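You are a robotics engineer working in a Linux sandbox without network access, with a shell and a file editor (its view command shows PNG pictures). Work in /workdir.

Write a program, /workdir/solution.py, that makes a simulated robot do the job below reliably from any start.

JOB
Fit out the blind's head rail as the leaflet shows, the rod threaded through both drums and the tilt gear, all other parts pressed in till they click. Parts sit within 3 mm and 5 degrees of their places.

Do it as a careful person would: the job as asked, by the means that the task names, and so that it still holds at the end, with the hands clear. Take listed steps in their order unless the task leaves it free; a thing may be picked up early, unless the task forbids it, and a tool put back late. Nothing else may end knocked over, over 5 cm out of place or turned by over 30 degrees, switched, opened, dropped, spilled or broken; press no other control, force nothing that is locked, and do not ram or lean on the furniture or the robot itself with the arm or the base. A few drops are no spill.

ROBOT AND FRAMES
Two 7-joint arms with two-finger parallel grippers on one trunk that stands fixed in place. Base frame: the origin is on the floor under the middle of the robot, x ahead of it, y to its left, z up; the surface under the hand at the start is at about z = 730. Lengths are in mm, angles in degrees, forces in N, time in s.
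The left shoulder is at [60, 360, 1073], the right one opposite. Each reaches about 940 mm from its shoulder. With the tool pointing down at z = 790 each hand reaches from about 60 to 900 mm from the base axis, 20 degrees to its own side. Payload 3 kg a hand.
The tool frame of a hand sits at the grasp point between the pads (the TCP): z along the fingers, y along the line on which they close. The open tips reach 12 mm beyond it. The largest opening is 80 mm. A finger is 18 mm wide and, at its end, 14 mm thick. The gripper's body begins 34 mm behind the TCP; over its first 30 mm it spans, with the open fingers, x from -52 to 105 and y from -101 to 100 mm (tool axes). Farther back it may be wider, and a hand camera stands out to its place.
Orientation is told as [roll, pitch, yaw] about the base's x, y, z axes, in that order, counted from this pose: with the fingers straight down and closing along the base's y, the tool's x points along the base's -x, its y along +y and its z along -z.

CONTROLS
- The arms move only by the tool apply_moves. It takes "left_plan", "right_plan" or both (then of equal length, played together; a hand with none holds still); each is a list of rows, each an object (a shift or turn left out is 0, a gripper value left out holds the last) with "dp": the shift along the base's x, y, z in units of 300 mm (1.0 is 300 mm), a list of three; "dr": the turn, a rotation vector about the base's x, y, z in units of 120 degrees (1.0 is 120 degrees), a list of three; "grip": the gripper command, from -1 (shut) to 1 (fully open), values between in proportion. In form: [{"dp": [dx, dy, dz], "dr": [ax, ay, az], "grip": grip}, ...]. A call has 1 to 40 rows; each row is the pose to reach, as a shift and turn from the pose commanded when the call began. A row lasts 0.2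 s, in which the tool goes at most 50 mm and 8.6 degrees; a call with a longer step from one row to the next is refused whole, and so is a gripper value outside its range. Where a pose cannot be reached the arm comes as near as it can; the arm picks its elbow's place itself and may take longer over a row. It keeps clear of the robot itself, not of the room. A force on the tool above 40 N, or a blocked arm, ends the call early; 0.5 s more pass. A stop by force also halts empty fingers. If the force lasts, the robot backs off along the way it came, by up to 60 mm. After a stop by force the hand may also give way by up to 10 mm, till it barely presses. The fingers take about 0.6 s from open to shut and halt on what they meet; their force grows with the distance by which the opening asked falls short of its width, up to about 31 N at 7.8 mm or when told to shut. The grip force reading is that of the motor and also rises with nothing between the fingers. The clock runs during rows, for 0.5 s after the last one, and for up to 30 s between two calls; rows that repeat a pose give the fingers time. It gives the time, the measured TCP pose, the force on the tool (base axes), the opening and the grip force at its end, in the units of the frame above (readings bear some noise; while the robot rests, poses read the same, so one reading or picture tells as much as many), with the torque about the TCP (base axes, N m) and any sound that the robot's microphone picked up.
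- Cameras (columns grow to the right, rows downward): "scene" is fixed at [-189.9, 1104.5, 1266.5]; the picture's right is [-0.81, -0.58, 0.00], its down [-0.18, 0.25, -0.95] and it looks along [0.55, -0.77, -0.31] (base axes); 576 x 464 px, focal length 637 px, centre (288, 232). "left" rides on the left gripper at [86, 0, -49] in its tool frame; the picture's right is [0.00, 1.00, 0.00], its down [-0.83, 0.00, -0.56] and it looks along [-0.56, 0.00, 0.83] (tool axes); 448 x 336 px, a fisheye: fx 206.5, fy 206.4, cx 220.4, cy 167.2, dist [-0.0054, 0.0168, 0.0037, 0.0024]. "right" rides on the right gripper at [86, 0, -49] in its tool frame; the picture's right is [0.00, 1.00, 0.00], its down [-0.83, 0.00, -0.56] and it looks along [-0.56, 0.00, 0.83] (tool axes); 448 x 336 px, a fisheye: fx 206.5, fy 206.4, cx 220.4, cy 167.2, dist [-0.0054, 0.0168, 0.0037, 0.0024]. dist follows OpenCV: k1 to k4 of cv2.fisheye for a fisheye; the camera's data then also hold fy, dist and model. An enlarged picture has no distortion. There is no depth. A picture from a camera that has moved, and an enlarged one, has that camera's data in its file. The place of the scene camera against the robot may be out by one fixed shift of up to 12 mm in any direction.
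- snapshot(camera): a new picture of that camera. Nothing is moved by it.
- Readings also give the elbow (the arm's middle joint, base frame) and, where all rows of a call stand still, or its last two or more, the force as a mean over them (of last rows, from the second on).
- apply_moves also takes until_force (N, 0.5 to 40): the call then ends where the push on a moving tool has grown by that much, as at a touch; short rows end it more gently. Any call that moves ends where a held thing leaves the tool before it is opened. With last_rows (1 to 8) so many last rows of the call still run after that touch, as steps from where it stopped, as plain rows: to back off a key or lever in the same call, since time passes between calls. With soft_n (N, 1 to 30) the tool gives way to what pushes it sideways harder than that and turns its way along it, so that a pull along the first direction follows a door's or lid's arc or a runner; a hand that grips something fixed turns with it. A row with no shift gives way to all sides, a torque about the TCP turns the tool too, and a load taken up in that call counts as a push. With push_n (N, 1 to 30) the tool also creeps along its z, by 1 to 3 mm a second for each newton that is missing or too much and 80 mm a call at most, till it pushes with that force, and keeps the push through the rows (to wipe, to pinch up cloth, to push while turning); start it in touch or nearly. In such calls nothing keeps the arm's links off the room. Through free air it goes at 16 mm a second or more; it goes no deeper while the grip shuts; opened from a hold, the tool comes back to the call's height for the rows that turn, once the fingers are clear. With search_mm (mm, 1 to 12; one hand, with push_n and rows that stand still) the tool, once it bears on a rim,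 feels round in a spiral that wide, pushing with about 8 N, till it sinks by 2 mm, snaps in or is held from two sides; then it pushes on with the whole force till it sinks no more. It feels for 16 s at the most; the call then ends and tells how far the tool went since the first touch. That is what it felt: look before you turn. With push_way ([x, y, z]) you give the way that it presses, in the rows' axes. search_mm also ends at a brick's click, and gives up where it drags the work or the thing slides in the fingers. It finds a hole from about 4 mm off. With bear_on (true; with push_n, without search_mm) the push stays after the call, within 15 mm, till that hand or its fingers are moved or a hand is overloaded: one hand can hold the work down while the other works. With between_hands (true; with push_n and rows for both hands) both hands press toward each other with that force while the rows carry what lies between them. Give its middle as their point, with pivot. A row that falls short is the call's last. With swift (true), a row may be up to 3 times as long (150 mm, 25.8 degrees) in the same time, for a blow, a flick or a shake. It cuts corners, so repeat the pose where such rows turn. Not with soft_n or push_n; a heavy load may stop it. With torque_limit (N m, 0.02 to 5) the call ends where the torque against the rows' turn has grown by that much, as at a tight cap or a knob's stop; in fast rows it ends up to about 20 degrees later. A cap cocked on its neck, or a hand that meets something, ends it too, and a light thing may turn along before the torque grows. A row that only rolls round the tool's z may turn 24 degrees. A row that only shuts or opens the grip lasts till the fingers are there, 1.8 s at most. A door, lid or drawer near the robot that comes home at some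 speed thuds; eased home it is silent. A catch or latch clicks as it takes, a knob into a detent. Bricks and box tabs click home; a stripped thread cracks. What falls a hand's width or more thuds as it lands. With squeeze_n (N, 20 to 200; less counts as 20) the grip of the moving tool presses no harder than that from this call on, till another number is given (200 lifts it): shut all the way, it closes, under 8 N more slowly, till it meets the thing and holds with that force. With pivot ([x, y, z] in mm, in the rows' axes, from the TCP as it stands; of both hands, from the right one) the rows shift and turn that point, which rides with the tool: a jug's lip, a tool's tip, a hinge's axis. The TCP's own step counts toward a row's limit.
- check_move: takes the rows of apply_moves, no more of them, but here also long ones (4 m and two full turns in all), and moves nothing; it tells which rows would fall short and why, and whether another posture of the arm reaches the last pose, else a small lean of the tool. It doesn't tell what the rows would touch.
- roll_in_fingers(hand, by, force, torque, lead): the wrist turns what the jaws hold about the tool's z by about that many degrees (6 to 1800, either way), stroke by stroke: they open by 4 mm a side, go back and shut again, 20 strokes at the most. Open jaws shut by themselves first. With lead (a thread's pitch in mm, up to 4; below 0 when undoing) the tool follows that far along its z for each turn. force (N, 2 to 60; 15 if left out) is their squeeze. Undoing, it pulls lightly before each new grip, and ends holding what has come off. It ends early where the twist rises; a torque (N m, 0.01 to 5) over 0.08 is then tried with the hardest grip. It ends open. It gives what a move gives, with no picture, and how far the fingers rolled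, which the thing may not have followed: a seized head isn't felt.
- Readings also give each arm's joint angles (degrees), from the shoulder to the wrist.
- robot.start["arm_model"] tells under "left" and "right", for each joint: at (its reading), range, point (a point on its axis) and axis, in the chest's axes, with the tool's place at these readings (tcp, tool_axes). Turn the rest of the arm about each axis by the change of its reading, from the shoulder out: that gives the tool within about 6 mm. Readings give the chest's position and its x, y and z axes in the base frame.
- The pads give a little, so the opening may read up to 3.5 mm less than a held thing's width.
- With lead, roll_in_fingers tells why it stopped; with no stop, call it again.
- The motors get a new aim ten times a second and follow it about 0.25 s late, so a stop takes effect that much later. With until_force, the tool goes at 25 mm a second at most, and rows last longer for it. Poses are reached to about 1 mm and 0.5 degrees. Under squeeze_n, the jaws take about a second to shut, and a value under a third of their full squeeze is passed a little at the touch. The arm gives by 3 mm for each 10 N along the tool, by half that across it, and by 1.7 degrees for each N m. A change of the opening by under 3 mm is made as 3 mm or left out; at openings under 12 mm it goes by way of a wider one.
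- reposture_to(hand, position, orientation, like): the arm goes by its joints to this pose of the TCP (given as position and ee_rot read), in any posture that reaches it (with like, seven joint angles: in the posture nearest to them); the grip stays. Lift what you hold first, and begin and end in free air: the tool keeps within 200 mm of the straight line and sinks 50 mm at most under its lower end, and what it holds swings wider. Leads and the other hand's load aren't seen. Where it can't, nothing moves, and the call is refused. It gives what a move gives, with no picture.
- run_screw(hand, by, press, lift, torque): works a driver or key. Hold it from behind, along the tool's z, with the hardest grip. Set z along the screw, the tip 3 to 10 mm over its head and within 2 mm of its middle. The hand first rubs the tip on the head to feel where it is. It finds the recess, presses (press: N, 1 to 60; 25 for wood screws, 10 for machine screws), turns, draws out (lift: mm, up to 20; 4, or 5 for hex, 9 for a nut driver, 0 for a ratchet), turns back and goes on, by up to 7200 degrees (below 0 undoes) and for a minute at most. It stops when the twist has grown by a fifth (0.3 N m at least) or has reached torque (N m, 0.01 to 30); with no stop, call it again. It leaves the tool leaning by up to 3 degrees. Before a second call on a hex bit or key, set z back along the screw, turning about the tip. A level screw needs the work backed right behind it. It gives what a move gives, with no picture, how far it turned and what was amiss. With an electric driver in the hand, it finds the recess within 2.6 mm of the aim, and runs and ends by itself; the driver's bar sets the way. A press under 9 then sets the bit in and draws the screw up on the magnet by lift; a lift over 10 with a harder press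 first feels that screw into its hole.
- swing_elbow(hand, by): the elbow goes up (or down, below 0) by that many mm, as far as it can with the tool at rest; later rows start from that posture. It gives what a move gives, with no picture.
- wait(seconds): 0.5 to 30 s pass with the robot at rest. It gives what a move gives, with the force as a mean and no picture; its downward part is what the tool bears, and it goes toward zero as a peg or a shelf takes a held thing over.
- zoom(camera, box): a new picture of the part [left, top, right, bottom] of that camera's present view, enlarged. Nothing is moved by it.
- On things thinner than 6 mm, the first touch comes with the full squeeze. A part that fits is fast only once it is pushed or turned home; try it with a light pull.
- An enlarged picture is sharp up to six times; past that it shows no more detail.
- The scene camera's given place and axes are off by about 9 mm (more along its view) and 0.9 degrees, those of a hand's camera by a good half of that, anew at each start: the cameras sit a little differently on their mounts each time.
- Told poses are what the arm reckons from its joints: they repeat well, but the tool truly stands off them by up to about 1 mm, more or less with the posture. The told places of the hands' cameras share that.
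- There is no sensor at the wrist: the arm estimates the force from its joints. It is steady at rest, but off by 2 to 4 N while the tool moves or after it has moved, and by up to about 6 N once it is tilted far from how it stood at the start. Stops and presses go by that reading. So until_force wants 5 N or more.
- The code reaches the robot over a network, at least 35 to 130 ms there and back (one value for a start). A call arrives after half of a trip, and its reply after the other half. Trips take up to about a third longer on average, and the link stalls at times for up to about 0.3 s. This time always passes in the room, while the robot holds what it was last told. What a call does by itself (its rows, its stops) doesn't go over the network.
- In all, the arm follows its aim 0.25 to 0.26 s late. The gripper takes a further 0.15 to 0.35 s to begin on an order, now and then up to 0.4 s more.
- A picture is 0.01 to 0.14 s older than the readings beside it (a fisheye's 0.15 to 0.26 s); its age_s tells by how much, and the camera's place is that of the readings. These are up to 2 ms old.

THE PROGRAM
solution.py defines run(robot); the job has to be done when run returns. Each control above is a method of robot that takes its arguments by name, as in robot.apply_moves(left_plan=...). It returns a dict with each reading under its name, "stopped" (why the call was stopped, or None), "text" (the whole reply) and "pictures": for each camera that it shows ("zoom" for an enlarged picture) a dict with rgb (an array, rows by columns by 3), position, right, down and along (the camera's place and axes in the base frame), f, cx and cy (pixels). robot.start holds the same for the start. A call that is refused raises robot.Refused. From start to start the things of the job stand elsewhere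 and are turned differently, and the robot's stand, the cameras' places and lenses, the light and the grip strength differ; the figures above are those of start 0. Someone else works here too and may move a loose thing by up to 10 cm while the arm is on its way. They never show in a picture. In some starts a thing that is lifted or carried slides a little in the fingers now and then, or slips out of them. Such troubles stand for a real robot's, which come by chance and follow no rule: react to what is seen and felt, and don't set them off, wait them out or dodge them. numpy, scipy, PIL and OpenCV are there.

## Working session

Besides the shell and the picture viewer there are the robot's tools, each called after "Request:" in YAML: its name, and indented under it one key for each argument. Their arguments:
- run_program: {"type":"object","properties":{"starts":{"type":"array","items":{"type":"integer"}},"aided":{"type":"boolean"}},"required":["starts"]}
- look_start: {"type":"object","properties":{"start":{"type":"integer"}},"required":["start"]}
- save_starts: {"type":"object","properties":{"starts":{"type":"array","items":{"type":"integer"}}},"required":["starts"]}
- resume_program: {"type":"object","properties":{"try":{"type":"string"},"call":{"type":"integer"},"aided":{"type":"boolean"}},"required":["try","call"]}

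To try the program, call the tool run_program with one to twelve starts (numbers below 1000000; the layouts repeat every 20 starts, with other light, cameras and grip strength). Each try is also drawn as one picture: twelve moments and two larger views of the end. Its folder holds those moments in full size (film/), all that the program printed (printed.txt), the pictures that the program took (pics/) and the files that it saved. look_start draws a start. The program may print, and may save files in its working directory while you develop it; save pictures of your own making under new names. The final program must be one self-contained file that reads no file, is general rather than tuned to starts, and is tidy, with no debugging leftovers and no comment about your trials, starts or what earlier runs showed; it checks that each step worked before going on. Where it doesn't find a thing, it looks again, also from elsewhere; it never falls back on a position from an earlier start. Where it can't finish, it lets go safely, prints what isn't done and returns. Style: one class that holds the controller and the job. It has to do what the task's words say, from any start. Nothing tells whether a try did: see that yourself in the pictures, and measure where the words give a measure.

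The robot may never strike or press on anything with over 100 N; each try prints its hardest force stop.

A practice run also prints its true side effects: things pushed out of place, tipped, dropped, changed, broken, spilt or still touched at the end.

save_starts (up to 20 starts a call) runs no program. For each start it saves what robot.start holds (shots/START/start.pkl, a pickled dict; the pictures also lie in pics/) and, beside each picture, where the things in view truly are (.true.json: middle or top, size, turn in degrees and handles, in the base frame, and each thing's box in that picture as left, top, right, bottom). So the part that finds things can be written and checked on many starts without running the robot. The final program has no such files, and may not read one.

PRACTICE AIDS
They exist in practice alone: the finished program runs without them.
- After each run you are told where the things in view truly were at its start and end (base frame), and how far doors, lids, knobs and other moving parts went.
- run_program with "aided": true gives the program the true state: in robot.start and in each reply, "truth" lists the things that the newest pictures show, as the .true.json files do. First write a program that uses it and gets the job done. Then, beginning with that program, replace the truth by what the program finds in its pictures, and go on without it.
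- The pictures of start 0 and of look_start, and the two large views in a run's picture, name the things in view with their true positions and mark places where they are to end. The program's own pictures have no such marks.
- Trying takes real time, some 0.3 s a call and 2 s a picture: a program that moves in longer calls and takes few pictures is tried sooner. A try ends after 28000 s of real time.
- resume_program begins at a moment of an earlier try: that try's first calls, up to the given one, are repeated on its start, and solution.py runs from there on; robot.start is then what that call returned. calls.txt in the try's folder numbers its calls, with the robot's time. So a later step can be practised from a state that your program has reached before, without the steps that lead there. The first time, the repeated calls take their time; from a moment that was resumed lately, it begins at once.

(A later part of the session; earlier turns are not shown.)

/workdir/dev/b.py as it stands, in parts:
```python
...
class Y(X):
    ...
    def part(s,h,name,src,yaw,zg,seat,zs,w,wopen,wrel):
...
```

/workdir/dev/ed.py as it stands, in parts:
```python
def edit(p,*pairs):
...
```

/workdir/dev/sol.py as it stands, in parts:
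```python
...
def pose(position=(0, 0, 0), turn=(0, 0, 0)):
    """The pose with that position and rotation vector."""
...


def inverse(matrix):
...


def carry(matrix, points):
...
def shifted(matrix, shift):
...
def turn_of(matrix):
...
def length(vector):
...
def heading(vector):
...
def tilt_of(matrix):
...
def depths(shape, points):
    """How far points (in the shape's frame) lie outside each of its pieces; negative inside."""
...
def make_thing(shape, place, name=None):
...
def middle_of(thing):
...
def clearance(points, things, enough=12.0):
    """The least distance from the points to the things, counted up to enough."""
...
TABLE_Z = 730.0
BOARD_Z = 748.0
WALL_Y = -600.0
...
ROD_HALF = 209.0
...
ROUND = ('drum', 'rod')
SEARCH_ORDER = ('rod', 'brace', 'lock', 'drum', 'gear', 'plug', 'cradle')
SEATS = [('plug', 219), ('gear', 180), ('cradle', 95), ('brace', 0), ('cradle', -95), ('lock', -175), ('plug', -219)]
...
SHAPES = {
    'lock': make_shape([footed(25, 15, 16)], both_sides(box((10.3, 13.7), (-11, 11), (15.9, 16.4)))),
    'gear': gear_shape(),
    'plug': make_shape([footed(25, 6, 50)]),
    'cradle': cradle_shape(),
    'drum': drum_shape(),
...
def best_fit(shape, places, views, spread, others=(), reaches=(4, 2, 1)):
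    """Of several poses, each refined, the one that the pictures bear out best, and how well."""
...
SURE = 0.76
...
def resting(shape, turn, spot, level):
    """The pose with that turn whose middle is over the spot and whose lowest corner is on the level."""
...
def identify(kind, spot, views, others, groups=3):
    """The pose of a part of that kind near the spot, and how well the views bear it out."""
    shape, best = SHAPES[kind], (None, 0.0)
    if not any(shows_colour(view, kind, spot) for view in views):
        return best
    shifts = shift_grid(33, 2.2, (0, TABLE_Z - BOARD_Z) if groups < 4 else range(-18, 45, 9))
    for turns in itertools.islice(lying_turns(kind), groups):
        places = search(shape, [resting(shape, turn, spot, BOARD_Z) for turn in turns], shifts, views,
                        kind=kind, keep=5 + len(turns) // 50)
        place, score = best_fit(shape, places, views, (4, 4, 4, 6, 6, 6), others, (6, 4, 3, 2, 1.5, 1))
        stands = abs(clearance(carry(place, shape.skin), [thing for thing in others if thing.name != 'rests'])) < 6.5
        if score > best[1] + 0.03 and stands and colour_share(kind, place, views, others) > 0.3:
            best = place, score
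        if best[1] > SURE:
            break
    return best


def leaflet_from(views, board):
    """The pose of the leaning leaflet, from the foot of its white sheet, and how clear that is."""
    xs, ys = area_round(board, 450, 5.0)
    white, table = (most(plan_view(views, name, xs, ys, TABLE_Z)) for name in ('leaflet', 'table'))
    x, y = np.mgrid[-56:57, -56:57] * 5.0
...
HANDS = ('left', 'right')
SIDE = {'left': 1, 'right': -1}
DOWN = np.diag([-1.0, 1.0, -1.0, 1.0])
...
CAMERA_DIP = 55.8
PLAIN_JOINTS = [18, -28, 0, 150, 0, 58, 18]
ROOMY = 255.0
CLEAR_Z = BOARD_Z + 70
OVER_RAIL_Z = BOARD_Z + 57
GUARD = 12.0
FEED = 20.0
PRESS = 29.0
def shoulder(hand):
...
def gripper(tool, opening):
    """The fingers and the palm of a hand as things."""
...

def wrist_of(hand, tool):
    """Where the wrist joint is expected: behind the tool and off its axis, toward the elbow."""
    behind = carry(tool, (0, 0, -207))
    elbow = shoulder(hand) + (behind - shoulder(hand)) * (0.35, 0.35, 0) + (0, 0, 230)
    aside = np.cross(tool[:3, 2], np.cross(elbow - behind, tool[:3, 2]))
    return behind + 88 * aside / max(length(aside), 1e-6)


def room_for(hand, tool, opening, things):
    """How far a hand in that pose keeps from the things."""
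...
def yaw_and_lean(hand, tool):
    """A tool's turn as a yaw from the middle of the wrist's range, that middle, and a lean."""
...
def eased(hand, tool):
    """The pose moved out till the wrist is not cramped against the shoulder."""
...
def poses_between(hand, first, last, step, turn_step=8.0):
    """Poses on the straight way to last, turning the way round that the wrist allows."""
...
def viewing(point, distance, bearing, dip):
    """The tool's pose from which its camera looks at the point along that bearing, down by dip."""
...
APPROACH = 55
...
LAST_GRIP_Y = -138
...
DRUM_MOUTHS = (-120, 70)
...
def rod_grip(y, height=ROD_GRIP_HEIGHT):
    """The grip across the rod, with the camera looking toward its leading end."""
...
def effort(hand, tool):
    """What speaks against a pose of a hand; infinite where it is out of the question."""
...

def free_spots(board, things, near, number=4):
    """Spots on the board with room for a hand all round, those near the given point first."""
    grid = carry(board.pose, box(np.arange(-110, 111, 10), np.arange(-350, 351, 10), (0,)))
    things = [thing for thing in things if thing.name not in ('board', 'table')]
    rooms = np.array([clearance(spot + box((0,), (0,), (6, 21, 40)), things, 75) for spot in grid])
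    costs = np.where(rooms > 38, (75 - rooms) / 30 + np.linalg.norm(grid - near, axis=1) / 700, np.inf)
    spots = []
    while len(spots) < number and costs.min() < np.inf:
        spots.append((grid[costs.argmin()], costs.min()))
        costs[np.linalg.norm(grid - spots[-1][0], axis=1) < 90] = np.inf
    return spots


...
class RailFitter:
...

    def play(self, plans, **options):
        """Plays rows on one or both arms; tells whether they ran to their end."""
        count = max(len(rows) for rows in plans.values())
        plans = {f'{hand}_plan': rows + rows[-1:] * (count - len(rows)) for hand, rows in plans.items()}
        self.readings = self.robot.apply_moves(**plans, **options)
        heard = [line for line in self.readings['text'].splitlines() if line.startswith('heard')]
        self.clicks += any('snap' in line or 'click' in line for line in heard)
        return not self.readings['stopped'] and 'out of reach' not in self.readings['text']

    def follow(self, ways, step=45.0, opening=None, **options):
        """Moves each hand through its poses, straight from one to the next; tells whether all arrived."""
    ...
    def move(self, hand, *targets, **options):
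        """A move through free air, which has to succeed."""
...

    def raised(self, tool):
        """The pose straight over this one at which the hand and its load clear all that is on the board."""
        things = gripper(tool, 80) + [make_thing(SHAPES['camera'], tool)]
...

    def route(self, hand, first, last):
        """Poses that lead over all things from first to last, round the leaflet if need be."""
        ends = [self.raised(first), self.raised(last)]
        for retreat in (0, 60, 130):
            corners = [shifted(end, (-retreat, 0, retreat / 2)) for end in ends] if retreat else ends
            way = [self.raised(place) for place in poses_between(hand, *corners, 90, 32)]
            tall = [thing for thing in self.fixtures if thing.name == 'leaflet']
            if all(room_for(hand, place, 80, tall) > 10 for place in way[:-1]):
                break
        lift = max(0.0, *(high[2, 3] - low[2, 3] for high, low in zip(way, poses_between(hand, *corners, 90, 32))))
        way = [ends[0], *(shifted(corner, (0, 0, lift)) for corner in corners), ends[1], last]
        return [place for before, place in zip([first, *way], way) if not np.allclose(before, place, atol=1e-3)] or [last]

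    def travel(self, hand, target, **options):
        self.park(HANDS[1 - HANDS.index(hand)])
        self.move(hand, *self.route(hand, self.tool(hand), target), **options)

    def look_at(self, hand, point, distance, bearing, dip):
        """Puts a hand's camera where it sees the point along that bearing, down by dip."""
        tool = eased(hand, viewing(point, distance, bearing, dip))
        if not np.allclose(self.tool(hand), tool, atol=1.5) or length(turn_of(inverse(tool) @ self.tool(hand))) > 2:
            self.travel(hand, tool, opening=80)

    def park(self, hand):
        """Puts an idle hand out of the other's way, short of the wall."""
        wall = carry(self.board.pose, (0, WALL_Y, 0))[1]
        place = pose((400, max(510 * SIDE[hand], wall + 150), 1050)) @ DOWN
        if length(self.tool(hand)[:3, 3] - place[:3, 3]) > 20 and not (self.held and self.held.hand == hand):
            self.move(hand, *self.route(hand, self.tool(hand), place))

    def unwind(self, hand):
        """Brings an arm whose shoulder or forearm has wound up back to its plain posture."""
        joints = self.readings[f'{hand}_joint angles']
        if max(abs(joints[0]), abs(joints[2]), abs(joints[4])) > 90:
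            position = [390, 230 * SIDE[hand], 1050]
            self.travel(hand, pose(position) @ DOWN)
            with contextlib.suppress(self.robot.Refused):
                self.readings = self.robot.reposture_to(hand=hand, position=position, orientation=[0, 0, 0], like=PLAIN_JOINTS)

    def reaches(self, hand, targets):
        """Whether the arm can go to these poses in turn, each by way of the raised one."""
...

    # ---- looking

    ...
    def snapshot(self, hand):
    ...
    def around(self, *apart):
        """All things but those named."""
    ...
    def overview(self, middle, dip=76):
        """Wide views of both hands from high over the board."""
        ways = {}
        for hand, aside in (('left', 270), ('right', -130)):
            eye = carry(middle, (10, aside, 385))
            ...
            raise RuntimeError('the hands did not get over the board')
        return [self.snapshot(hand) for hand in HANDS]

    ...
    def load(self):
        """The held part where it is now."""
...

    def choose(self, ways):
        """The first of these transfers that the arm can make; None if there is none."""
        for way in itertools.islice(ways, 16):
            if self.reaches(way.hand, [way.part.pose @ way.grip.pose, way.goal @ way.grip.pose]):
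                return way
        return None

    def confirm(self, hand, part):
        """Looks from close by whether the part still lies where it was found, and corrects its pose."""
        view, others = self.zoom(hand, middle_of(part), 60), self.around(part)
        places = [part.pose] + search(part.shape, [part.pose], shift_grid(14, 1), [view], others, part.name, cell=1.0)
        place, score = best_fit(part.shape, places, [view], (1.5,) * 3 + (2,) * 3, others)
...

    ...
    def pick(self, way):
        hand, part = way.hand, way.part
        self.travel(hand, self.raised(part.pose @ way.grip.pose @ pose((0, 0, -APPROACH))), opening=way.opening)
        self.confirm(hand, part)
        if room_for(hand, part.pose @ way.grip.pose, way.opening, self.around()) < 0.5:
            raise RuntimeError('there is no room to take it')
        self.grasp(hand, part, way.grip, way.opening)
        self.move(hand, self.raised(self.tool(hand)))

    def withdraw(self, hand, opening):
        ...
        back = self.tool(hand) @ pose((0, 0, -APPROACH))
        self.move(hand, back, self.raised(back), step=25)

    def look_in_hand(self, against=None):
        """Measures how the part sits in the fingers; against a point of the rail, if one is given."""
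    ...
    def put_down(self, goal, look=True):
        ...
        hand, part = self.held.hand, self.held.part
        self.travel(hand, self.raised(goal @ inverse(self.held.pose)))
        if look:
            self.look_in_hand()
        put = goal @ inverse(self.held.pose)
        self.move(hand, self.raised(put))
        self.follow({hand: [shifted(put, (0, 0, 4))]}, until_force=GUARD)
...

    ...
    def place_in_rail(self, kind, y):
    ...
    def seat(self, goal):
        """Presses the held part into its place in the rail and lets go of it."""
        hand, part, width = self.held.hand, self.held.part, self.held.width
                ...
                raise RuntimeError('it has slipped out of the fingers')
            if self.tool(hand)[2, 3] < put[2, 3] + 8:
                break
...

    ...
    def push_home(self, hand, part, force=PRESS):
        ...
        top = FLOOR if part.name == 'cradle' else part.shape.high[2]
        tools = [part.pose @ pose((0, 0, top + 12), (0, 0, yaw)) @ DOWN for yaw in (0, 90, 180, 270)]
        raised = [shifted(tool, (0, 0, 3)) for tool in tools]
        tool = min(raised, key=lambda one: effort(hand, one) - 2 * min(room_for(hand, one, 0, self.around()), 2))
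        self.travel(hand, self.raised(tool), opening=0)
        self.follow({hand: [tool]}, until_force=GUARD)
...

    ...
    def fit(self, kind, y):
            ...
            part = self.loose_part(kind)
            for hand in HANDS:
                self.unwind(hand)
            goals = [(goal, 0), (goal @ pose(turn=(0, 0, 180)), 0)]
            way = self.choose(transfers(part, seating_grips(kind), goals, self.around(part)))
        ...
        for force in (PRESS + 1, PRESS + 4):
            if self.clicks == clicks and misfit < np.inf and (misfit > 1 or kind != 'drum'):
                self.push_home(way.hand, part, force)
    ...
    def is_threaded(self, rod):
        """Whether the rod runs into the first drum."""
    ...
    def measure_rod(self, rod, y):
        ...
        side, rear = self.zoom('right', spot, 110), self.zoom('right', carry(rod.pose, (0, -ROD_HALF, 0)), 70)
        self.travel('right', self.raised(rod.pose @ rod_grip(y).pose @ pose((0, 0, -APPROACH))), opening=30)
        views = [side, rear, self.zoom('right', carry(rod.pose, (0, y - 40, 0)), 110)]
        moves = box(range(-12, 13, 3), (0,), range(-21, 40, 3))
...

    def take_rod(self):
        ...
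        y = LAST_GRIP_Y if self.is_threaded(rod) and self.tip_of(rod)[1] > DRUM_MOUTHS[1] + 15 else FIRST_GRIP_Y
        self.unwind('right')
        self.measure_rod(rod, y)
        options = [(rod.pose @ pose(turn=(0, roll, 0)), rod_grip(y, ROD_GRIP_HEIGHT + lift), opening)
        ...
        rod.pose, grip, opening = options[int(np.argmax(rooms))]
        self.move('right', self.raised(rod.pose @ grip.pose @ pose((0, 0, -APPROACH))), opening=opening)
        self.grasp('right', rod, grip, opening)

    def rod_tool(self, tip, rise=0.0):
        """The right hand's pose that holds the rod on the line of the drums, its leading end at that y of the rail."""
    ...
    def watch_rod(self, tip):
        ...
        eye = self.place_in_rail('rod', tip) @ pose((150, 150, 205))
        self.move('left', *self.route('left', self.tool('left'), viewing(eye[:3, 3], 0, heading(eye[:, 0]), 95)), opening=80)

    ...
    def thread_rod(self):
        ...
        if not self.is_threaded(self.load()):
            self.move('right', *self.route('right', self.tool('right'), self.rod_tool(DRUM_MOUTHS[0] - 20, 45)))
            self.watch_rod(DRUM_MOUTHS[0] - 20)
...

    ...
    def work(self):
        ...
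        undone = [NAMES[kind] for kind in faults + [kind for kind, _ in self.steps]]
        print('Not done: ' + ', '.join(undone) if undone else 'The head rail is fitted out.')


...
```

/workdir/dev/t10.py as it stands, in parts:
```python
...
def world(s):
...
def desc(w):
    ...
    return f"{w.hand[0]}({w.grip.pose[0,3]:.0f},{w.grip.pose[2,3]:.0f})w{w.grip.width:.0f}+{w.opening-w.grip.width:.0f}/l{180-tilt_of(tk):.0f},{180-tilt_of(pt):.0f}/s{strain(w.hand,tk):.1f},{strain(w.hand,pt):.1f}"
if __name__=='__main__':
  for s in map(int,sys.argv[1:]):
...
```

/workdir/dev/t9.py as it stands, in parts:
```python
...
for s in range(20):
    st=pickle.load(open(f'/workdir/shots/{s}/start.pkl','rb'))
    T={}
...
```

```bash
cd /workdir/dev && cp -r src src_before_arms && cat > src/42_arms.py <<'EOF'


# ---------------------------------------------------------------- the arms' postures
# These functions take many postures at once, as rows of seven joint angles.

LINKS = [(0, 0, 0), (0, 0, 0), (0, 0, 316), (82.5, 0, 0), (-82.5, 0, 384), (0, 0, 0), (-88, 0, 107)]
JOINT_LOWS = np.array([-164, -99, -164, 36, -164, -33, -209])
JOINT_HIGHS = np.array([164, 99, 164, 174, 164, 179, 119])
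JOINT_MARGINS = np.array([12, 10, 12, 5, 12, 8, 10])


def arm_at(hand, joints):
    """The tool's poses, and the places and axes of the joints."""
    tools, points, axes = np.tile(pose(shoulder(hand)), (len(joints), 1, 1)), [], []
    for number, link in enumerate(LINKS):
        axis = (0, 1, 0) if number % 2 else (0, 0, -SIDE[hand])
        tools[:, :3, 3] += tools[:, :3, :3] @ link
        tools[:, :3, :3] = tools[:, :3, :3] @ Rotation.from_rotvec(np.radians(np.outer(joints[:, number], axis))).as_matrix()
        points.append(tools[:, :3, 3].copy())
        axes.append(tools[:, :3, :3] @ axis)
    return tools @ pose((0, 0, 100)), np.stack(points, 1), np.stack(axes, 1)


def solved(hand, joints, target, rounds=2):
    """The postures that bring the tool to the target with the least change, which is how the robot picks them."""
    for _ in range(rounds):
        tools, points, axes = arm_at(hand, joints)
        turns = Rotation.from_matrix(target[:3, :3] @ tools[:, :3, :3].transpose(0, 2, 1)).as_rotvec()
        errors = np.hstack([(target[:3, 3] - tools[:, :3, 3]) / 1000, turns])
        slopes = np.dstack([np.cross(axes, tools[:, None, :3, 3] - points) / 1000, axes])
        steps = slopes @ np.linalg.solve(slopes.transpose(0, 2, 1) @ slopes + 1e-5 * np.eye(6), errors[..., None])
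        steps = np.degrees(steps[..., 0])
        joints = joints + steps / np.maximum(np.abs(steps).max(axis=1, keepdims=True) / 30, 1)
    return joints


def leeway(hand, joints, obstacles):
    """How well postures keep off the joints' ends, the arm's own shoulder and obstacles: 0 is touching, 1 is ample."""
    _, points, axes = arm_at(hand, joints)
    elbows, wrists = points[:, 3], points[:, 4]
    rooms = list((np.minimum(joints - JOINT_LOWS, JOINT_HIGHS - joints) / JOINT_MARGINS).T)
    rooms += [(np.linalg.norm(wrists - shoulder(hand) - side * axes[:, 1], axis=1) - 165) / 15 for side in (-60, 60)]
    rooms += [(depths(thing.shape, carry(inverse(thing.pose), places)).min(axis=1) - radius) / 25
              for thing in obstacles for places, radius in ((elbows, 112), (wrists, 90))]
    return np.minimum(np.min(rooms, axis=0), 1)


def rehearse(hand, joints, corners, obstacles):
    """Where postures end as the tool goes through these poses, and their least leeway on the way."""
    track = []
    for first, last in zip(corners, corners[1:]):
        for place in poses_between(hand, first, last, 70, 14):
            joints = solved(hand, joints, place)
            track.append(joints)
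    return joints, leeway(hand, np.vstack(track), obstacles).reshape(len(track), -1).min(axis=0)


def best_posture(hand, corners, obstacles):
    """The plainest posture at the first of these poses that goes on through the others with ease, and its leeway."""
    start = corners[0]
    bearing, roll = -SIDE[hand] * heading(start[:3, 3] - shoulder(hand)), SIDE[hand] * yaw_and_lean(hand, start)[0] - 45
    seeds = [(bearing + swing, lean, -swing, 135, twist, 35, roll - twist)
             for swing in range(-90, 91, 30) for lean in (25, -25) for twist in (0, -60, 60)]
    joints = solved(hand, np.array(seeds), start, rounds=14)
    least = rehearse(hand, joints, [start, *corners], obstacles)[1]
    least[np.abs(arm_at(hand, joints)[0] - start).max(axis=(1, 2)) > 0.1] = -np.inf
    best = np.argmax(least - np.abs(joints[:, [2, 4]]).sum(axis=1) / 900)
    return joints[[best]], least[best]


def swing_is_clear(hand, first, last, obstacles):
    """Whether an empty hand stays over all things, and near the straight line, as its joints go evenly between two postures."""
    joints = np.linspace(first[0], last[0], 15)
    tools = arm_at(hand, joints)[0]
    strays = tools[:, :3, 3] - np.linspace(tools[0, :3, 3], tools[-1, :3, 3], len(tools))
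    return (np.linalg.norm(strays, axis=1).max() < 170 and strays[:, 2].min() > -40
            and leeway(hand, joints[3:], obstacles).min() > 0.2
            and all(np.allclose(raised(tool), tool) and room_for(hand, tool, 80, obstacles) > 11 for tool in tools))
EOF
python3 - <<'EOF'
from ed import edit
edit('40_grips.py',
 ("PLAIN_JOINTS = [18, -28, 0, 150, 0, 58, 18]\n", ""),
 ('''def wrist_of(hand, tool):''', '''def raised(tool, held=None):
    """The pose straight over this one at which the hand and what it holds clear all that is on the board."""
    things = gripper(tool, 80) + [make_thing(SHAPES['camera'], tool)]
    if held:
        things.append(make_thing(held.part.shape, tool @ held.pose))
    lowest = min(carry(thing.pose, thing.shape.corners)[:, 2].min() for thing in things)
    return shifted(tool, (0, 0, max(CLEAR_Z - lowest, 0)))


def wrist_of(hand, tool):'''))
edit('45_plans.py',
 ('''def free_spots(''', '''def path_of(way):
    """The poses that the hand goes through in a transfer, from over the part on."""
    held, back = SimpleNamespace(part=way.part, pose=inverse(way.grip.pose)), pose((0, 0, -APPROACH))
    take, put = way.part.pose @ way.grip.pose, way.goal @ way.grip.pose
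    return [raised(take @ back), take @ back, take, raised(take, held), raised(put, held), put, put @ back, raised(put @ back)]


def free_spots('''))
edit('50_job.py',
 ('''    def play(self, plans, **options):''', '''    def holds(self, hand):
        """What that hand holds, if anything."""
        return self.held if self.held and self.held.hand == hand else None

    def obstacles(self):
        """The tall things that a whole arm has to keep off."""
        return [thing for thing in self.fixtures if thing.name in ('leaflet', 'table')]

    def play(self, plans, **options):'''),
 (('''    def raised(self, tool):''', '''    # ---- looking'''), '''    def route(self, hand, first, last):
        """Poses that lead over all things from first to last, round the leaflet if need be."""
        ends = [raised(end, self.holds(hand)) for end in (first, last)]
        tall = [thing for thing in self.fixtures if thing.name == 'leaflet']
        for retreat in (0, 60, 130):
            corners = [shifted(end, (-retreat, 0, retreat / 2)) for end in ends]
            straight = poses_between(hand, *corners, 90, 32)
            way = [raised(place, self.holds(hand)) for place in straight]
            if all(room_for(hand, place, 80, tall) > 10 for place in way[:-1]):
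                break
        lift = max(high[2, 3] - low[2, 3] for high, low in zip(way, straight))
        way = [ends[0], *(shifted(corner, (0, 0, lift)) for corner in corners), ends[1], last]
        return [place for before, place in zip([first, *way], way) if not np.allclose(before, place, atol=1e-3)] or [last]

    def rehearse_route(self, hand, joints, first, last, onward=()):
        return rehearse(hand, joints, [first, *self.route(hand, first, last), *onward], self.obstacles())

    def plan_swing(self, hand, target, onward):
        """Where a change of posture starts and ends on the way to the target, and the new posture; None if none helps."""
        tool, joints = self.tool(hand), np.array([self.readings[f'{hand}_joint angles']])
        least, plan = self.rehearse_route(hand, joints, tool, target, onward)[1][0], None
        if least > 0.8:
            return None
        wanted, most = best_posture(hand, [target, *onward], self.obstacles())
        hub = pose((450, 250 * SIDE[hand], 1030)) @ DOWN
        for lift in (15, 80, 150):
            start, end = (shifted(raised(place), (0, 0, lift)) for place in (tool, target))
            for first, last in itertools.product((start, hub), (end, start, hub)):
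                if least > most - 0.2:
                    return plan
                before, early = self.rehearse_route(hand, joints, tool, first)
                after, late = self.rehearse_route(hand, wanted, target, last)
                ease = min(late[0], most)
                if (ease > max(least + 0.15, 0) and early[0] > min(leeway(hand, joints, self.obstacles())[0], 0.5) - 0.4
                        and swing_is_clear(hand, before, after, self.obstacles())):
                    least, plan = ease, (first, last, after[0])
        return plan

    def glide(self, hand, target, onward=(), **options):
        """Moves a hand over all things; an empty one takes on a posture that also suits the poses that come next."""
        plan = None if self.holds(hand) else self.plan_swing(hand, target, onward)
        if plan:
            first, last, joints = plan
            self.follow({hand: self.route(hand, self.tool(hand), first)})
            orientation = Rotation.from_matrix((last @ DOWN)[:3, :3]).as_euler('xyz', degrees=True)
            with contextlib.suppress(self.robot.Refused):
                self.readings = self.robot.reposture_to(hand=hand, position=last[:3, 3].tolist(),
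                                                        orientation=orientation.tolist(), like=joints.tolist())
        self.move(hand, *self.route(hand, self.tool(hand), target), **options)

    def park(self, hand):
        """Puts an idle hand out of the other's way, short of the wall."""
        wall = carry(self.board.pose, (0, WALL_Y, 0))[1]
        place = pose((430, max(510 * SIDE[hand], wall + 150), 1040)) @ DOWN
        if length(self.tool(hand)[:3, 3] - place[:3, 3]) > 20 and not self.holds(hand):
            self.glide(hand, place)

    def travel(self, hand, target, onward=(), **options):
        self.park(HANDS[1 - HANDS.index(hand)])
        self.glide(hand, target, onward, **options)

    def look_at(self, hand, point, distance, bearing, dip):
        """Puts a hand's camera where it sees the point along that bearing, down by dip."""
        tool = eased(hand, viewing(point, distance, bearing, dip))
        if not np.allclose(self.tool(hand), tool, atol=1.5) or length(turn_of(inverse(tool) @ self.tool(hand))) > 2:
            self.travel(hand, tool, opening=80)

'''),
 (('''        ways = {}
        for hand, aside in (('left', 270)''', '''        return [self.snapshot(hand) for hand in HANDS]'''), '''        tools = {hand: eased(hand, viewing(carry(middle, (10, aside, 385)), 0, heading(middle[:, 0]), dip))
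                 for hand, aside in (('left', 270), ('right', -130))}
        for hand in sorted(HANDS, key=lambda hand: SIDE[hand] * (self.tool(hand) - tools[hand])[1, 3]):
            self.glide(hand, tools[hand], opening=80)
'''),
)
edit('60_steps.py',
 (('''    def choose(self, ways):''', '''    def confirm('''), '''    def choose(self, ways):
        """The first of these transfers that an arm makes with ease, a later one after mishaps; None if there is none."""
        rated = []
        for way in itertools.islice(ways, 30):
            rated.insert(0, (min(best_posture(way.hand, path_of(way), self.obstacles())[1], EASY), way))
            if sum(ease == EASY for ease, _ in rated) >= max(self.mishaps, 1):
                break
        ease, way = max(rated, key=lambda pair: pair[0], default=(0, None))
        return way if ease > 0.1 else None

'''),
 ('''        hand, part = way.hand, way.part
        self.travel(hand, self.raised(part.pose @ way.grip.pose @ pose((0, 0, -APPROACH))), opening=way.opening)
''', '''        hand, part = way.hand, way.part
        over, *onward = path_of(way)
        self.travel(hand, over, onward, opening=way.opening)
'''),
 ("self.move(hand, self.raised(self.tool(hand)))", "self.move(hand, raised(self.tool(hand), self.held))"),
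 ("self.move(hand, back, self.raised(back), step=25)", "self.move(hand, back, raised(back), step=25)"),
 ('''        self.travel(hand, self.raised(goal @ inverse(self.held.pose)))
        if look:''', '''        self.travel(hand, raised(goal @ inverse(self.held.pose), self.held))
        if look:'''),
 ("self.move(hand, self.raised(put))", "self.move(hand, raised(put, self.held))"),
 ('''        """Presses the held part into its place in the rail and lets go of it."""''',
  '''        """Presses the held part into its place and lets go; once inside it isn't pulled back, which would lift the rail."""'''),
 ("            self.travel(hand, self.raised(goal @ inverse(self.held.pose)))\n            self.look_in_hand(against", "            self.travel(hand, raised(goal @ inverse(self.held.pose), self.held))\n            self.look_in_hand(against"),
 ("            if self.tool(hand)[2, 3] < put[2, 3] + 8:", "            if self.load().pose[2, 3] < IN_RAIL_Z:"),
 ('''        raised = [shifted(tool, (0, 0, 3)) for tool in tools]
        tool = min(raised, key=lambda one: effort(hand, one) - 2 * min(room_for(hand, one, 0, self.around()), 2))
        self.travel(hand, self.raised(tool), opening=0)''', '''        tool = min(tools, key=lambda one: effort(hand, one) - 2 * min(room_for(hand, one, 0, self.around()), 2))
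        self.travel(hand, raised(tool), [tool], opening=0)'''),
 ("pose((0, 0, top + 12), (0, 0, yaw))", "pose((0, 0, top + 15), (0, 0, yaw))"),
 ('''            for hand in HANDS:
                self.unwind(hand)
''', ''),
 ("if self.clicks == clicks and misfit < np.inf and (misfit > 1 or kind != 'drum'):", "if self.clicks == clicks and (misfit > 1 or kind != 'drum'):"),
 ('''        self.travel('right', self.raised(rod.pose @ rod_grip(y).pose @ pose((0, 0, -APPROACH))), opening=30)
''', '''        take = rod.pose @ rod_grip(y).pose
        tips = [ROD_HALF - y + LAST_GRIP_Y] if self.is_threaded(rod) else [DRUM_MOUTHS[0] - 20, ROD_HALF - y + LAST_GRIP_Y]
        onward = [self.place_in_rail('rod', tip - ROD_HALF) @ rod_grip(y).pose for tip in tips]
        self.travel('right', raised(take @ pose((0, 0, -APPROACH))), [take, *onward], opening=30)
'''),
 ("        self.unwind('right')\n", ""),
 ("self.move('right', self.raised(rod.pose @ grip.pose", "self.move('right', raised(rod.pose @ grip.pose"),
 ("self.move('left', *self.route('left', self.tool('left'), viewing(eye[:3, 3], 0, heading(eye[:, 0]), 95)), opening=80)", "self.glide('left', viewing(eye[:3, 3], 0, heading(eye[:, 0]), 95), opening=80)"),
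 ("self.move('right', *self.route('right', self.tool('right'), self.rod_tool(DRUM_MOUTHS[0] - 20, 45)))", "self.glide('right', self.rod_tool(DRUM_MOUTHS[0] - 20, 45))"),
)
edit('40_grips.py', ("GUARD = 12.0\n", "IN_RAIL_Z = BOARD_Z + 32\nGUARD = 12.0\n"))
edit('42_arms.py', ("JOINT_MARGINS = np.array([12, 10, 12, 5, 12, 8, 10])\n", "JOINT_MARGINS = np.array([12, 10, 12, 5, 12, 8, 10])\nEASY = 0.6\n"))
edit('30_vision.py',
 ('''        if best[1] > SURE:
            break
    return best
''', '''        if best[1] > SURE:
            break
    if best[1] and kind in LOOK_ALIKE:
        twin = min((best[0] @ pose(shape.middle, (0, roll, 0)) @ pose(-shape.middle) for roll in LOOK_ALIKE[kind]), key=tilt_of)
        if tilt_of(twin) < 20:
            upright = best_fit(shape, [twin], views, (3,) * 6, others, (3, 2, 1.5, 1))
            best = (upright[0], max(upright[1], best[1])) if upright[1] > best[1] - 0.15 else best
    return best
'''))
edit('20_models.py', ("SEARCH_ORDER =", "LOOK_ALIKE = {'lock': (180,), 'plug': (90, 180, 270)}  # rolls that hardly change how a part looks\nSEARCH_ORDER ="))
EOF
cd /workdir && python3 dev/build.py && python3 -m pyflakes dev/sol.py; grep -n "self.raised" dev/sol.py; cat dev/rl.py
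```

```text
"""Load a recorded run and rebuild its views."""
import sys; sys.path.insert(0,'/workdir/dev')
import pickle, numpy as np, cv2
from sol import *
from ld import mont
def calls(run):
    L=pickle.load(open(f'/workdir/runs/{run}/calls.pkl','rb'))
    for n,k,o in L:
        for p in (o.get('pictures') or {}).values():
            p['rgb']=cv2.imdecode(p['rgb'],1)
    return L
class Fake:
    def __init__(s,start): s.start=start
def views(run):
    L=calls(run); st=pickle.load(open(f'/workdir/runs/{run}/state.pkl','rb'))
    job=RailFitter(Fake(L[0][2])); job.mounts=st['mounts']; job.casts=st['casts']
    V={}
    for i,(n,k,o) in enumerate(L):
        if n=='apply_moves' and 'refused' not in o: job.readings=o
        if n in('snapshot','zoom') and 'refused' not in o:
            V[i]=job.view_of(k['camera'],o['pictures'][k['camera'] if n=='snapshot' else 'zoom']); V[i].hand=k['camera']; V[i].kind=n
    return V,st,L
def draw(view,things,s=1,others=()):
    im=cv2.resize(view.rgb,None,fx=s,fy=s,interpolation=cv2.INTER_CUBIC)
    for t in things:
        _,px,n,w=outline(t.shape,t.pose,view,[*view.blinds,*others])
        for p,ww in zip(px,w):
            cv2.circle(im,tuple(np.round(((p+.5)*s-.5)*16).astype(int)),16,(255,0,255) if ww==1 else (0,255,255),-1,cv2.LINE_AA,4)
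    return im
def label(im,t):
    im=im.copy(); cv2.putText(im,str(t),(4,16),0,0.55,(255,0,0),2); return im
python3.13: No module named pyflakes
```

```bash
cd /workdir && cat > dev/dry.py <<'EOF'
"""Kinematic dry run of the whole job with true places. usage: dry.py [rand] starts..."""
import sys,time
sys.path.insert(0,'/workdir/dev')
from t10 import *
import sol
from sol import *
class Arms:
    class Refused(Exception): pass
    def __init__(s,start,fx):
        s.q={h:np.array([start[f'{h}_joint angles']]) for h in HANDS}; s.open={h:80. for h in HANDS}; s.obs=[t for t in fx if t.name in('leaflet','table')]
        s.worst=(1,''); s.leaps=0; s.tag=''; s.job=None; s.start=s.read(); s.low={}
    def read(s):
        o={'text':'heard: snap','stopped':None}
        for h in HANDS:
            T=arm_at(h,s.q[h])[0][0]
            o.update({f'{h}_position':T[:3,3],f'{h}_ee_rot':Rotation.from_matrix((T@DOWN)[:3,:3]).as_euler('xyz',degrees=True),f'{h}_opening':s.open[h],f'{h}_joint angles':s.q[h][0],f'{h}_wrist_force':[0,0,0]})
        return o
    def note(s,h):
        l=leeway(h,s.q[h],s.obs)[0]
        if l<0.3 and l<s.low.get(s.tag,(1,))[0]: s.low[s.tag]=(round(l,2),h[0],s.q[h][0].round().astype(int).tolist())
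    def apply_moves(s,**kw):
        for h in HANDS:
            T0=arm_at(h,s.q[h])[0][0]
            for r in kw.get(h+'_plan',[]):
                T=pose(turn=np.array(r.get('dr',[0,0,0]))*120)@T0; T[:3,3]=T0[:3,3]+np.array(r.get('dp',[0,0,0]))*300
                s.q[h]=solved(h,s.q[h],T,3); s.note(h)
                if 'grip' in r: s.open[h]=max((r['grip']+1)*40,s.job.want if r['grip']==-1 else 0)
        return s.read()
    def reposture_to(s,hand,position,orientation,like):
        T=pose(position,Rotation.from_euler('xyz',orientation,degrees=True).as_rotvec(degrees=True))@DOWN
        s.q[hand]=solved(hand,np.array([like]),T,3); s.leaps+=1; s.note(hand); return s.read()
class Dry(RailFitter):
    want=0
    def snapshot(s,h): pass
    def zoom(s,*a): pass
    def prepare(s):
        s.robot.tag='prep'
        s.overview(pose((420,-50,BOARD_Z)),80)
        s.fixtures=s.fx[:4]; s.board,s.rail,s.rests,s.table=s.fixtures
        for hand in HANDS:
            aim=np.array([0,120.*SIDE[hand],8]); bearing=heading(carry(s.rail.pose,aim)-shoulder(hand))
            for turn,dip in ((0, 90), (70 * SIDE[hand], 60), (0, 60), (-90 * SIDE[hand], 60)): s.look_at(hand,carry(s.rail.pose,aim),215,bearing+turn,dip)
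    def survey(s,k):
        for shift,dip in (((0,0,0),76),((-60,90,-40),70),((60,-110,-40),90))[:3 if s.deep else 1]:
            s.overview(s.board.pose@pose(shift),dip); s.fixtures=s.fx
        s.loose=s.all
    def confirm(s,h,p): pass
    def close_on(s,h,p,g): s.want=g.width; return super().close_on(h,p,g)
    def look_in_hand(s,against=None): pass
    def press(s,h,force=0): s.follow({h:[shifted(s.tool(h),(0,0,-4))]})
    def misfit(s,h,p): return 0
    def sight_rod(s): pass
    def threaded_tip(s,e): return e
    def rearrange(s,p,n):
        r=super().rearrange(p,n)
        if r: s.out.append(f'MOVE {p.name}')
        return r
    def choose(s,ways):
        w=super().choose(ways)
        if w and w.grip.cost>0.6 and w.goal[0,3]<s.rail.pose[0,3]+5 and abs(w.goal[0,3]-s.rail.pose[0,3])<5: s.out.append(w.part.name+desc(w))
        return w
    def do_step(s,k,y):
        s.robot.tag=f'{k}{y}'; super().do_step(k,y)
    def inspect(s): s.robot.tag='inspect'; return super().inspect()
sol.rod_on_colour=lambda places,views: places[0]@inverse(pose((-12,0,-21))@pose(turn=(-9,0,-3)))
sol.refine=lambda shape,place,*a,**k: place
sol.agreement=lambda *a,**k: 1
sol.rod_end=lambda *a: 0
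def run1(s,rng=None):
    fx,loose=world(s)
    if rng:
        for t in loose:
            if t.name in('lock','gear','cradle','plug','brace') and rng.random()<0.4 and tilt_of(t.pose)<3:
                for _ in range(30):
                    c=middle_of(t)+(*rng.uniform(-70,70,2),0); loc=carry(inverse(fx[0].pose),c); on=abs(loc[0])<120 and abs(loc[1])<365; off=abs(loc[0])>195 or abs(loc[1])>440
                    P=resting(t.shape,pose(turn=(0,0,rng.uniform(0,360))),c,BOARD_Z if on else TABLE_Z)
                    if (on or off and loc[0]>0) and clearance(carry(P,t.shape.skin),[o for o in fx+loose if o is not t and o.name not in('board','table')])>11: t.pose=P; break
    start=pickle.load(open(f'/workdir/shots/{s}/start.pkl','rb'))
    R=Arms(start,fx); job=Dry(R); R.job=job; job.fx=fx; job.all=loose; job.out=[]; job.deep=s%2
    seen=Counter(t.name for t in loose); keep=[]
    for k,y in job.steps:
        if seen[k]>0: keep.append((k,y)); seen[k]-=1
    job.steps=keep; t0=time.time()
    sol.print=lambda *a: job.out.append(' '.join(a)) if 'fitted out' not in a[0] else 0
    job.work()
    print(s,fx[0].pose[:2,3].round().tolist(),f'{time.time()-t0:.0f}s leaps {R.leaps}',len(keep),'; '.join(job.out)[:300],R.low or '',flush=True)
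if __name__=='__main__':
    a=sys.argv[1:]; rng=None
    if a[0].startswith('rand'): rng=np.random.default_rng(int(a[0][4:] or 0)); a=a[1:]
    for s in map(int,a): run1(s,rng)
EOF
export OMP_NUM_THREADS=1 OPENBLAS_NUM_THREADS=1; (python3 dev/dry.py 0 1 2 3 4 5 6 7 8 9 > dev/out/d1.txt 2>&1 & python3 dev/dry.py 10 11 12 13 14 15 16 17 18 19 > dev/out/d2.txt 2>&1; wait); cat dev/out/d1.txt dev/out/d2.txt | sed 's/np.float64//g' | cut -c1-420
```

```text
0 [420.0, 67.0] 13s leaps 2 0 MOVE lock {'plug219': ((-0.51), 'l', [-18, -20, 9, 177, 8, 23, 74]), 'cradle95': ((-0.47), 'l', [-22, -21, 16, 176, 14, 24, 70])}
1 [470.0, 17.0] 8s leaps 0 0  
2 [420.0, -83.0] 8s leaps 2 0  {'rod0': ((-0.8), 'r', [71, -1, -68, 176, -11, 5, -77])}
3 [470.0, 17.0] 6s leaps 0 0  
4 [470.0, -83.0] 18s leaps 1 0 MOVE gear; MOVE gear 
5 [420.0, 17.0] 11s leaps 1 0  {'plug219': ((-0.7), 'l', [-8, -21, 9, 177, 8, 23, 83]), 'cradle95': ((-0.5), 'l', [-11, -16, 18, 176, 15, 20, 74])}
6 [420.0, -33.0] 9s leaps 3 0  {'rod0': ((-0.05), 'r', [-24, -3, 44, 174, 13, 8, -83])}
7 [520.0, -133.0] 10s leaps 0 0 MOVE gear; MOVE gear 
8 [470.0, -83.0] 6s leaps 0 0  
9 [420.0, -33.0] 9s leaps 1 0  {'plug219': ((-0.55), 'l', [-2, -20, 15, 177, 13, 23, 90]), 'cradle95': ((-0.44), 'l', [-11, -22, 28, 176, 24, 26, 83]), 'rod0': ((-0.04), 'r', [-35, -1, 54, 174, 9, 7, -80])}
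10 [570.0, -83.0] 7s leaps 1 0  {'rod0': ((-7.65), 'l', [21, 89, 16, -2, 0, 129, 27])}
11 [470.0, 67.0] 6s leaps 0 0  
12 [420.0, -33.0] 9s leaps 1 0  {'plug219': ((-0.56), 'l', [0, -20, 13, 177, 11, 23, 92]), 'cradle95': ((-0.48), 'l', [-7, -22, 23, 176, 20, 25, 86]), 'rod0': ((-0.05), 'r', [-17, -8, 40, 174, 24, 13, -90])}
13 [420.0, 17.0] 13s leaps 2 0 MOVE lock; gearl(0,47)w34+10/l12,12/s0.3,0.3 {'plug219': ((-0.7), 'l', [-8, -21, 10, 177, 9, 23, 83]), 'cradle95': ((-0.34), 'l', [-12, -20, 17, 176, 14, 24, 74])}
14 [470.0, -33.0] 6s leaps 0 0  
15 [470.0, -33.0] 6s leaps 1 0  
16 [470.0, 17.0] 9s leaps 0 0 MOVE cradle 
17 [420.0, -33.0] 14s leaps 2 0 MOVE plug {'plug219': ((-0.39), 'l', [-14, -22, 32, 176, 28, 25, 81]), 'cradle95': ((-0.22), 'l', [-22, -25, 43, 175, 37, 29, 75]), 'rod0': ((-0.05), 'r', [-16, -8, 40, 174, 23, 13, -89])}
18 [420.0, 67.0] 8s leaps 2 0  {'plug219': ((-0.53), 'l', [-11, -19, 0, 177, 0, 23, 79]), 'cradle95': ((-0.37), 'l', [-9, -15, -2, 176, -1, 19, 73]), 'cradle-95': ((-0.19), 'l', [12, -11, 1, 175, 1, 16, 13])}
19 [570.0, 17.0] 8s leaps 0 0  
```

```bash
cd /workdir && cat > dev/out/dbg.py <<'EOF'
import sys; sys.path.insert(0,'/workdir/dev')
from dry import *
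import dry
np.set_printoptions(precision=1,suppress=True,linewidth=170)
ps=Dry.plan_swing
def ps2(s,hand,target,onward):
    r=ps(s,hand,target,onward)
    if s.robot.tag in sys.argv[2:] and len(onward):
        j=np.array([s.readings[f'{hand}_joint angles']])
        print(s.robot.tag,hand,'own',s.rehearse_route(hand,j,s.tool(hand),target,onward)[1],'best',best_posture(hand,[target,*onward],s.obstacles()),'plan',r and r[2])
    return r
Dry.plan_swing=ps2
am=Arms.apply_moves
def am2(s,**kw):
    o=am(s,**kw)
    for h in HANDS:
        if s.tag in sys.argv[2:] and len(kw.get(h+'_plan',[]))>2: print('   ',h[0],o[h+'_position'],o[h+'_ee_rot'],s.q[h][0],leeway(h,s.q[h],s.obs))
    return o
Arms.apply_moves=am2
run1(int(sys.argv[1]))
EOF
python3 dev/out/dbg.py 5 plug219 | cut -c1-200; python3 dev/out/dbg.py 2 rod0 | cut -c1-200 | head -22
```

```text
plug219 left own [-0.8] best (array([[  76.8,   37.6,  -71.8,  138.8,   57. ,   43.8, -128.6]]), np.float64(0.5891945365175502)) plan None
    l [530.  357.  854.5] [  0.  -0. -90.] [  0.8  10.3  -0.4 143.4   0.2  26.3 -89.7] [1.]
    l [530.  357.  799.5] [  0.   0. -90.] [  0.7  19.2  -0.3 142.3   0.3  18.5 -89.9] [1.]
    l [530.  357.  869.5] [  0.   0. -90.] [  0.8   8.1  -0.4 143.4   0.1  28.6 -89.7] [1.]
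    l [340.  366.  869.5] [-0.  0. 90.] [ -7.6 -20.7   9.3 177.5   8.4  23.2  83.5] [-0.7]
    l [340.  366.  806.5] [-0. -0. 90.] [-11.5  -0.6  10.7 176.    1.3   4.5  87.9] [-0.4]
    l [340.  366.  857.5] [ 0.  0. 90.] [-13.5 -17.4  17.6 177.2  15.3  20.   79. ] [-0.6]
5 [420.0, 17.0] 10s leaps 1 0  {'plug219': (np.float64(-0.7), 'l', [-8, -21, 9, 177, 8, 23, 83]), 'cradle95': (np.float64(-0.5), 'l', [-11, -16, 18, 176, 15, 20, 74])}
    r [ 519.1 -153.   886.3] [0.  2.2 0. ] [ 41.   11.1 -16.6 135.2   6.9  36.3  19. ] [1.]
rod0 right own [-0.] best (array([[ 62.7,  27.1, -33.4, 127.6,  27.9,  32.4, -81.8]]), np.float64(1.0)) plan [ 63.9  25.1 -35.1 127.9  25.9  33.9 -80.5]
    r [ 541. -110.  776.] [-0. -0. 90.] [ 58.1  34.5 -27.5 125.4  34.4  27.5 -86.4] [1.]
    r [ 340. -329.  826.] [-0.  0. 90.] [ 52.6  -9.7 -58.9 174.5 -38.5  13.4 -58.2] [-0.1]
    l [525.7  57.  886.7] [-0.  39.2  0. ] [30.8 35.6 -4.4 94.3 18.9 86.8 19. ] [1.]
    r [ 340. -329.  811.] [-0.  0. 90.] [ 63.3  -3.1 -64.9 175.1 -24.2   6.8 -67.5] [-0.5]
    r [ 340. -329.  781.] [-0. -0. 90.] [  39.5   10.5  -16.4  168.4   63.     3.3 -129.6] [1.]
    r [ 340. -319.  781.] [ 0. -0. 90.] [  41.2   10.6  -16.2  168.3   62.2    3.3 -127. ] [1.]
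    r [ 340. -282.  781.] [-0. -0. 90.] [  47.8   10.8  -16.7  167.7   58.4    3.6 -116.9] [1.]
    l [525.7 247.  886.7] [ 0.  39.2  0. ] [ 21.9  26.5 -12.  109.9  11.2  83.5   4. ] [1.]
    r [ 340. -139.  781.] [-0. -0. 90.] [ 72.7  15.5 -24.1 159.   42.8   9.2 -83.1] [1.]
    r [ 340. -129.  781.] [-0.  0. 90.] [ 74.   16.1 -24.5 158.   42.1   9.8 -81.3] [1.]
    r [340. -92. 781.] [ 0.  0. 90.] [ 78.2  18.2 -25.6 154.   39.7  12.2 -75.4] [1.]
    l [ 430.  510. 1040.] [-0.  0.  0.] [  7.5 -27.1 -28.5 147.8 -15.   57.3 -10.1] [1.]
    r [ 340. -203.  781.] [-0. -0. 90.] [ 62.6  12.7 -20.7 164.2  48.7   5.9 -96.2] [1.]
    r [ 340. -147.  781.] [ 0.  0. 90.] [ 71.5  15.1 -23.7 159.7  43.4   8.8 -84.5] [1.]
    r [ 340. -110.  781.] [ 0.  0. 90.] [ 76.2  17.1 -25.  156.   40.7  11.  -78.1] [1.]
    r [340. -97. 781.] [ 0.  0. 90.] [ 77.6  17.9 -25.4 154.6  39.9  11.9 -76.1] [1.]
    r [340. -91. 781.] [-0.  0. 90.] [ 78.2  18.3 -25.6 153.9  39.6  12.3 -75.2] [1.]
    r [340. -91. 836.] [ 0.  0. 90.] [ 94.3   5.9 -47.3 157.9  13.8  18.6 -56. ] [1.]
    r [ 342.5 -162.   884.1] [-0.  12.2 -0. ] [ 80.2 -12.6 -50.2 159.1  -5.2  39.7  35.9] [1.]
2 [420.0, -83.0] 7s leaps 2 0  {'rod0': (np.float64(-0.8), 'r', [71, -1, -68, 176, -11, 5, -77])}
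```

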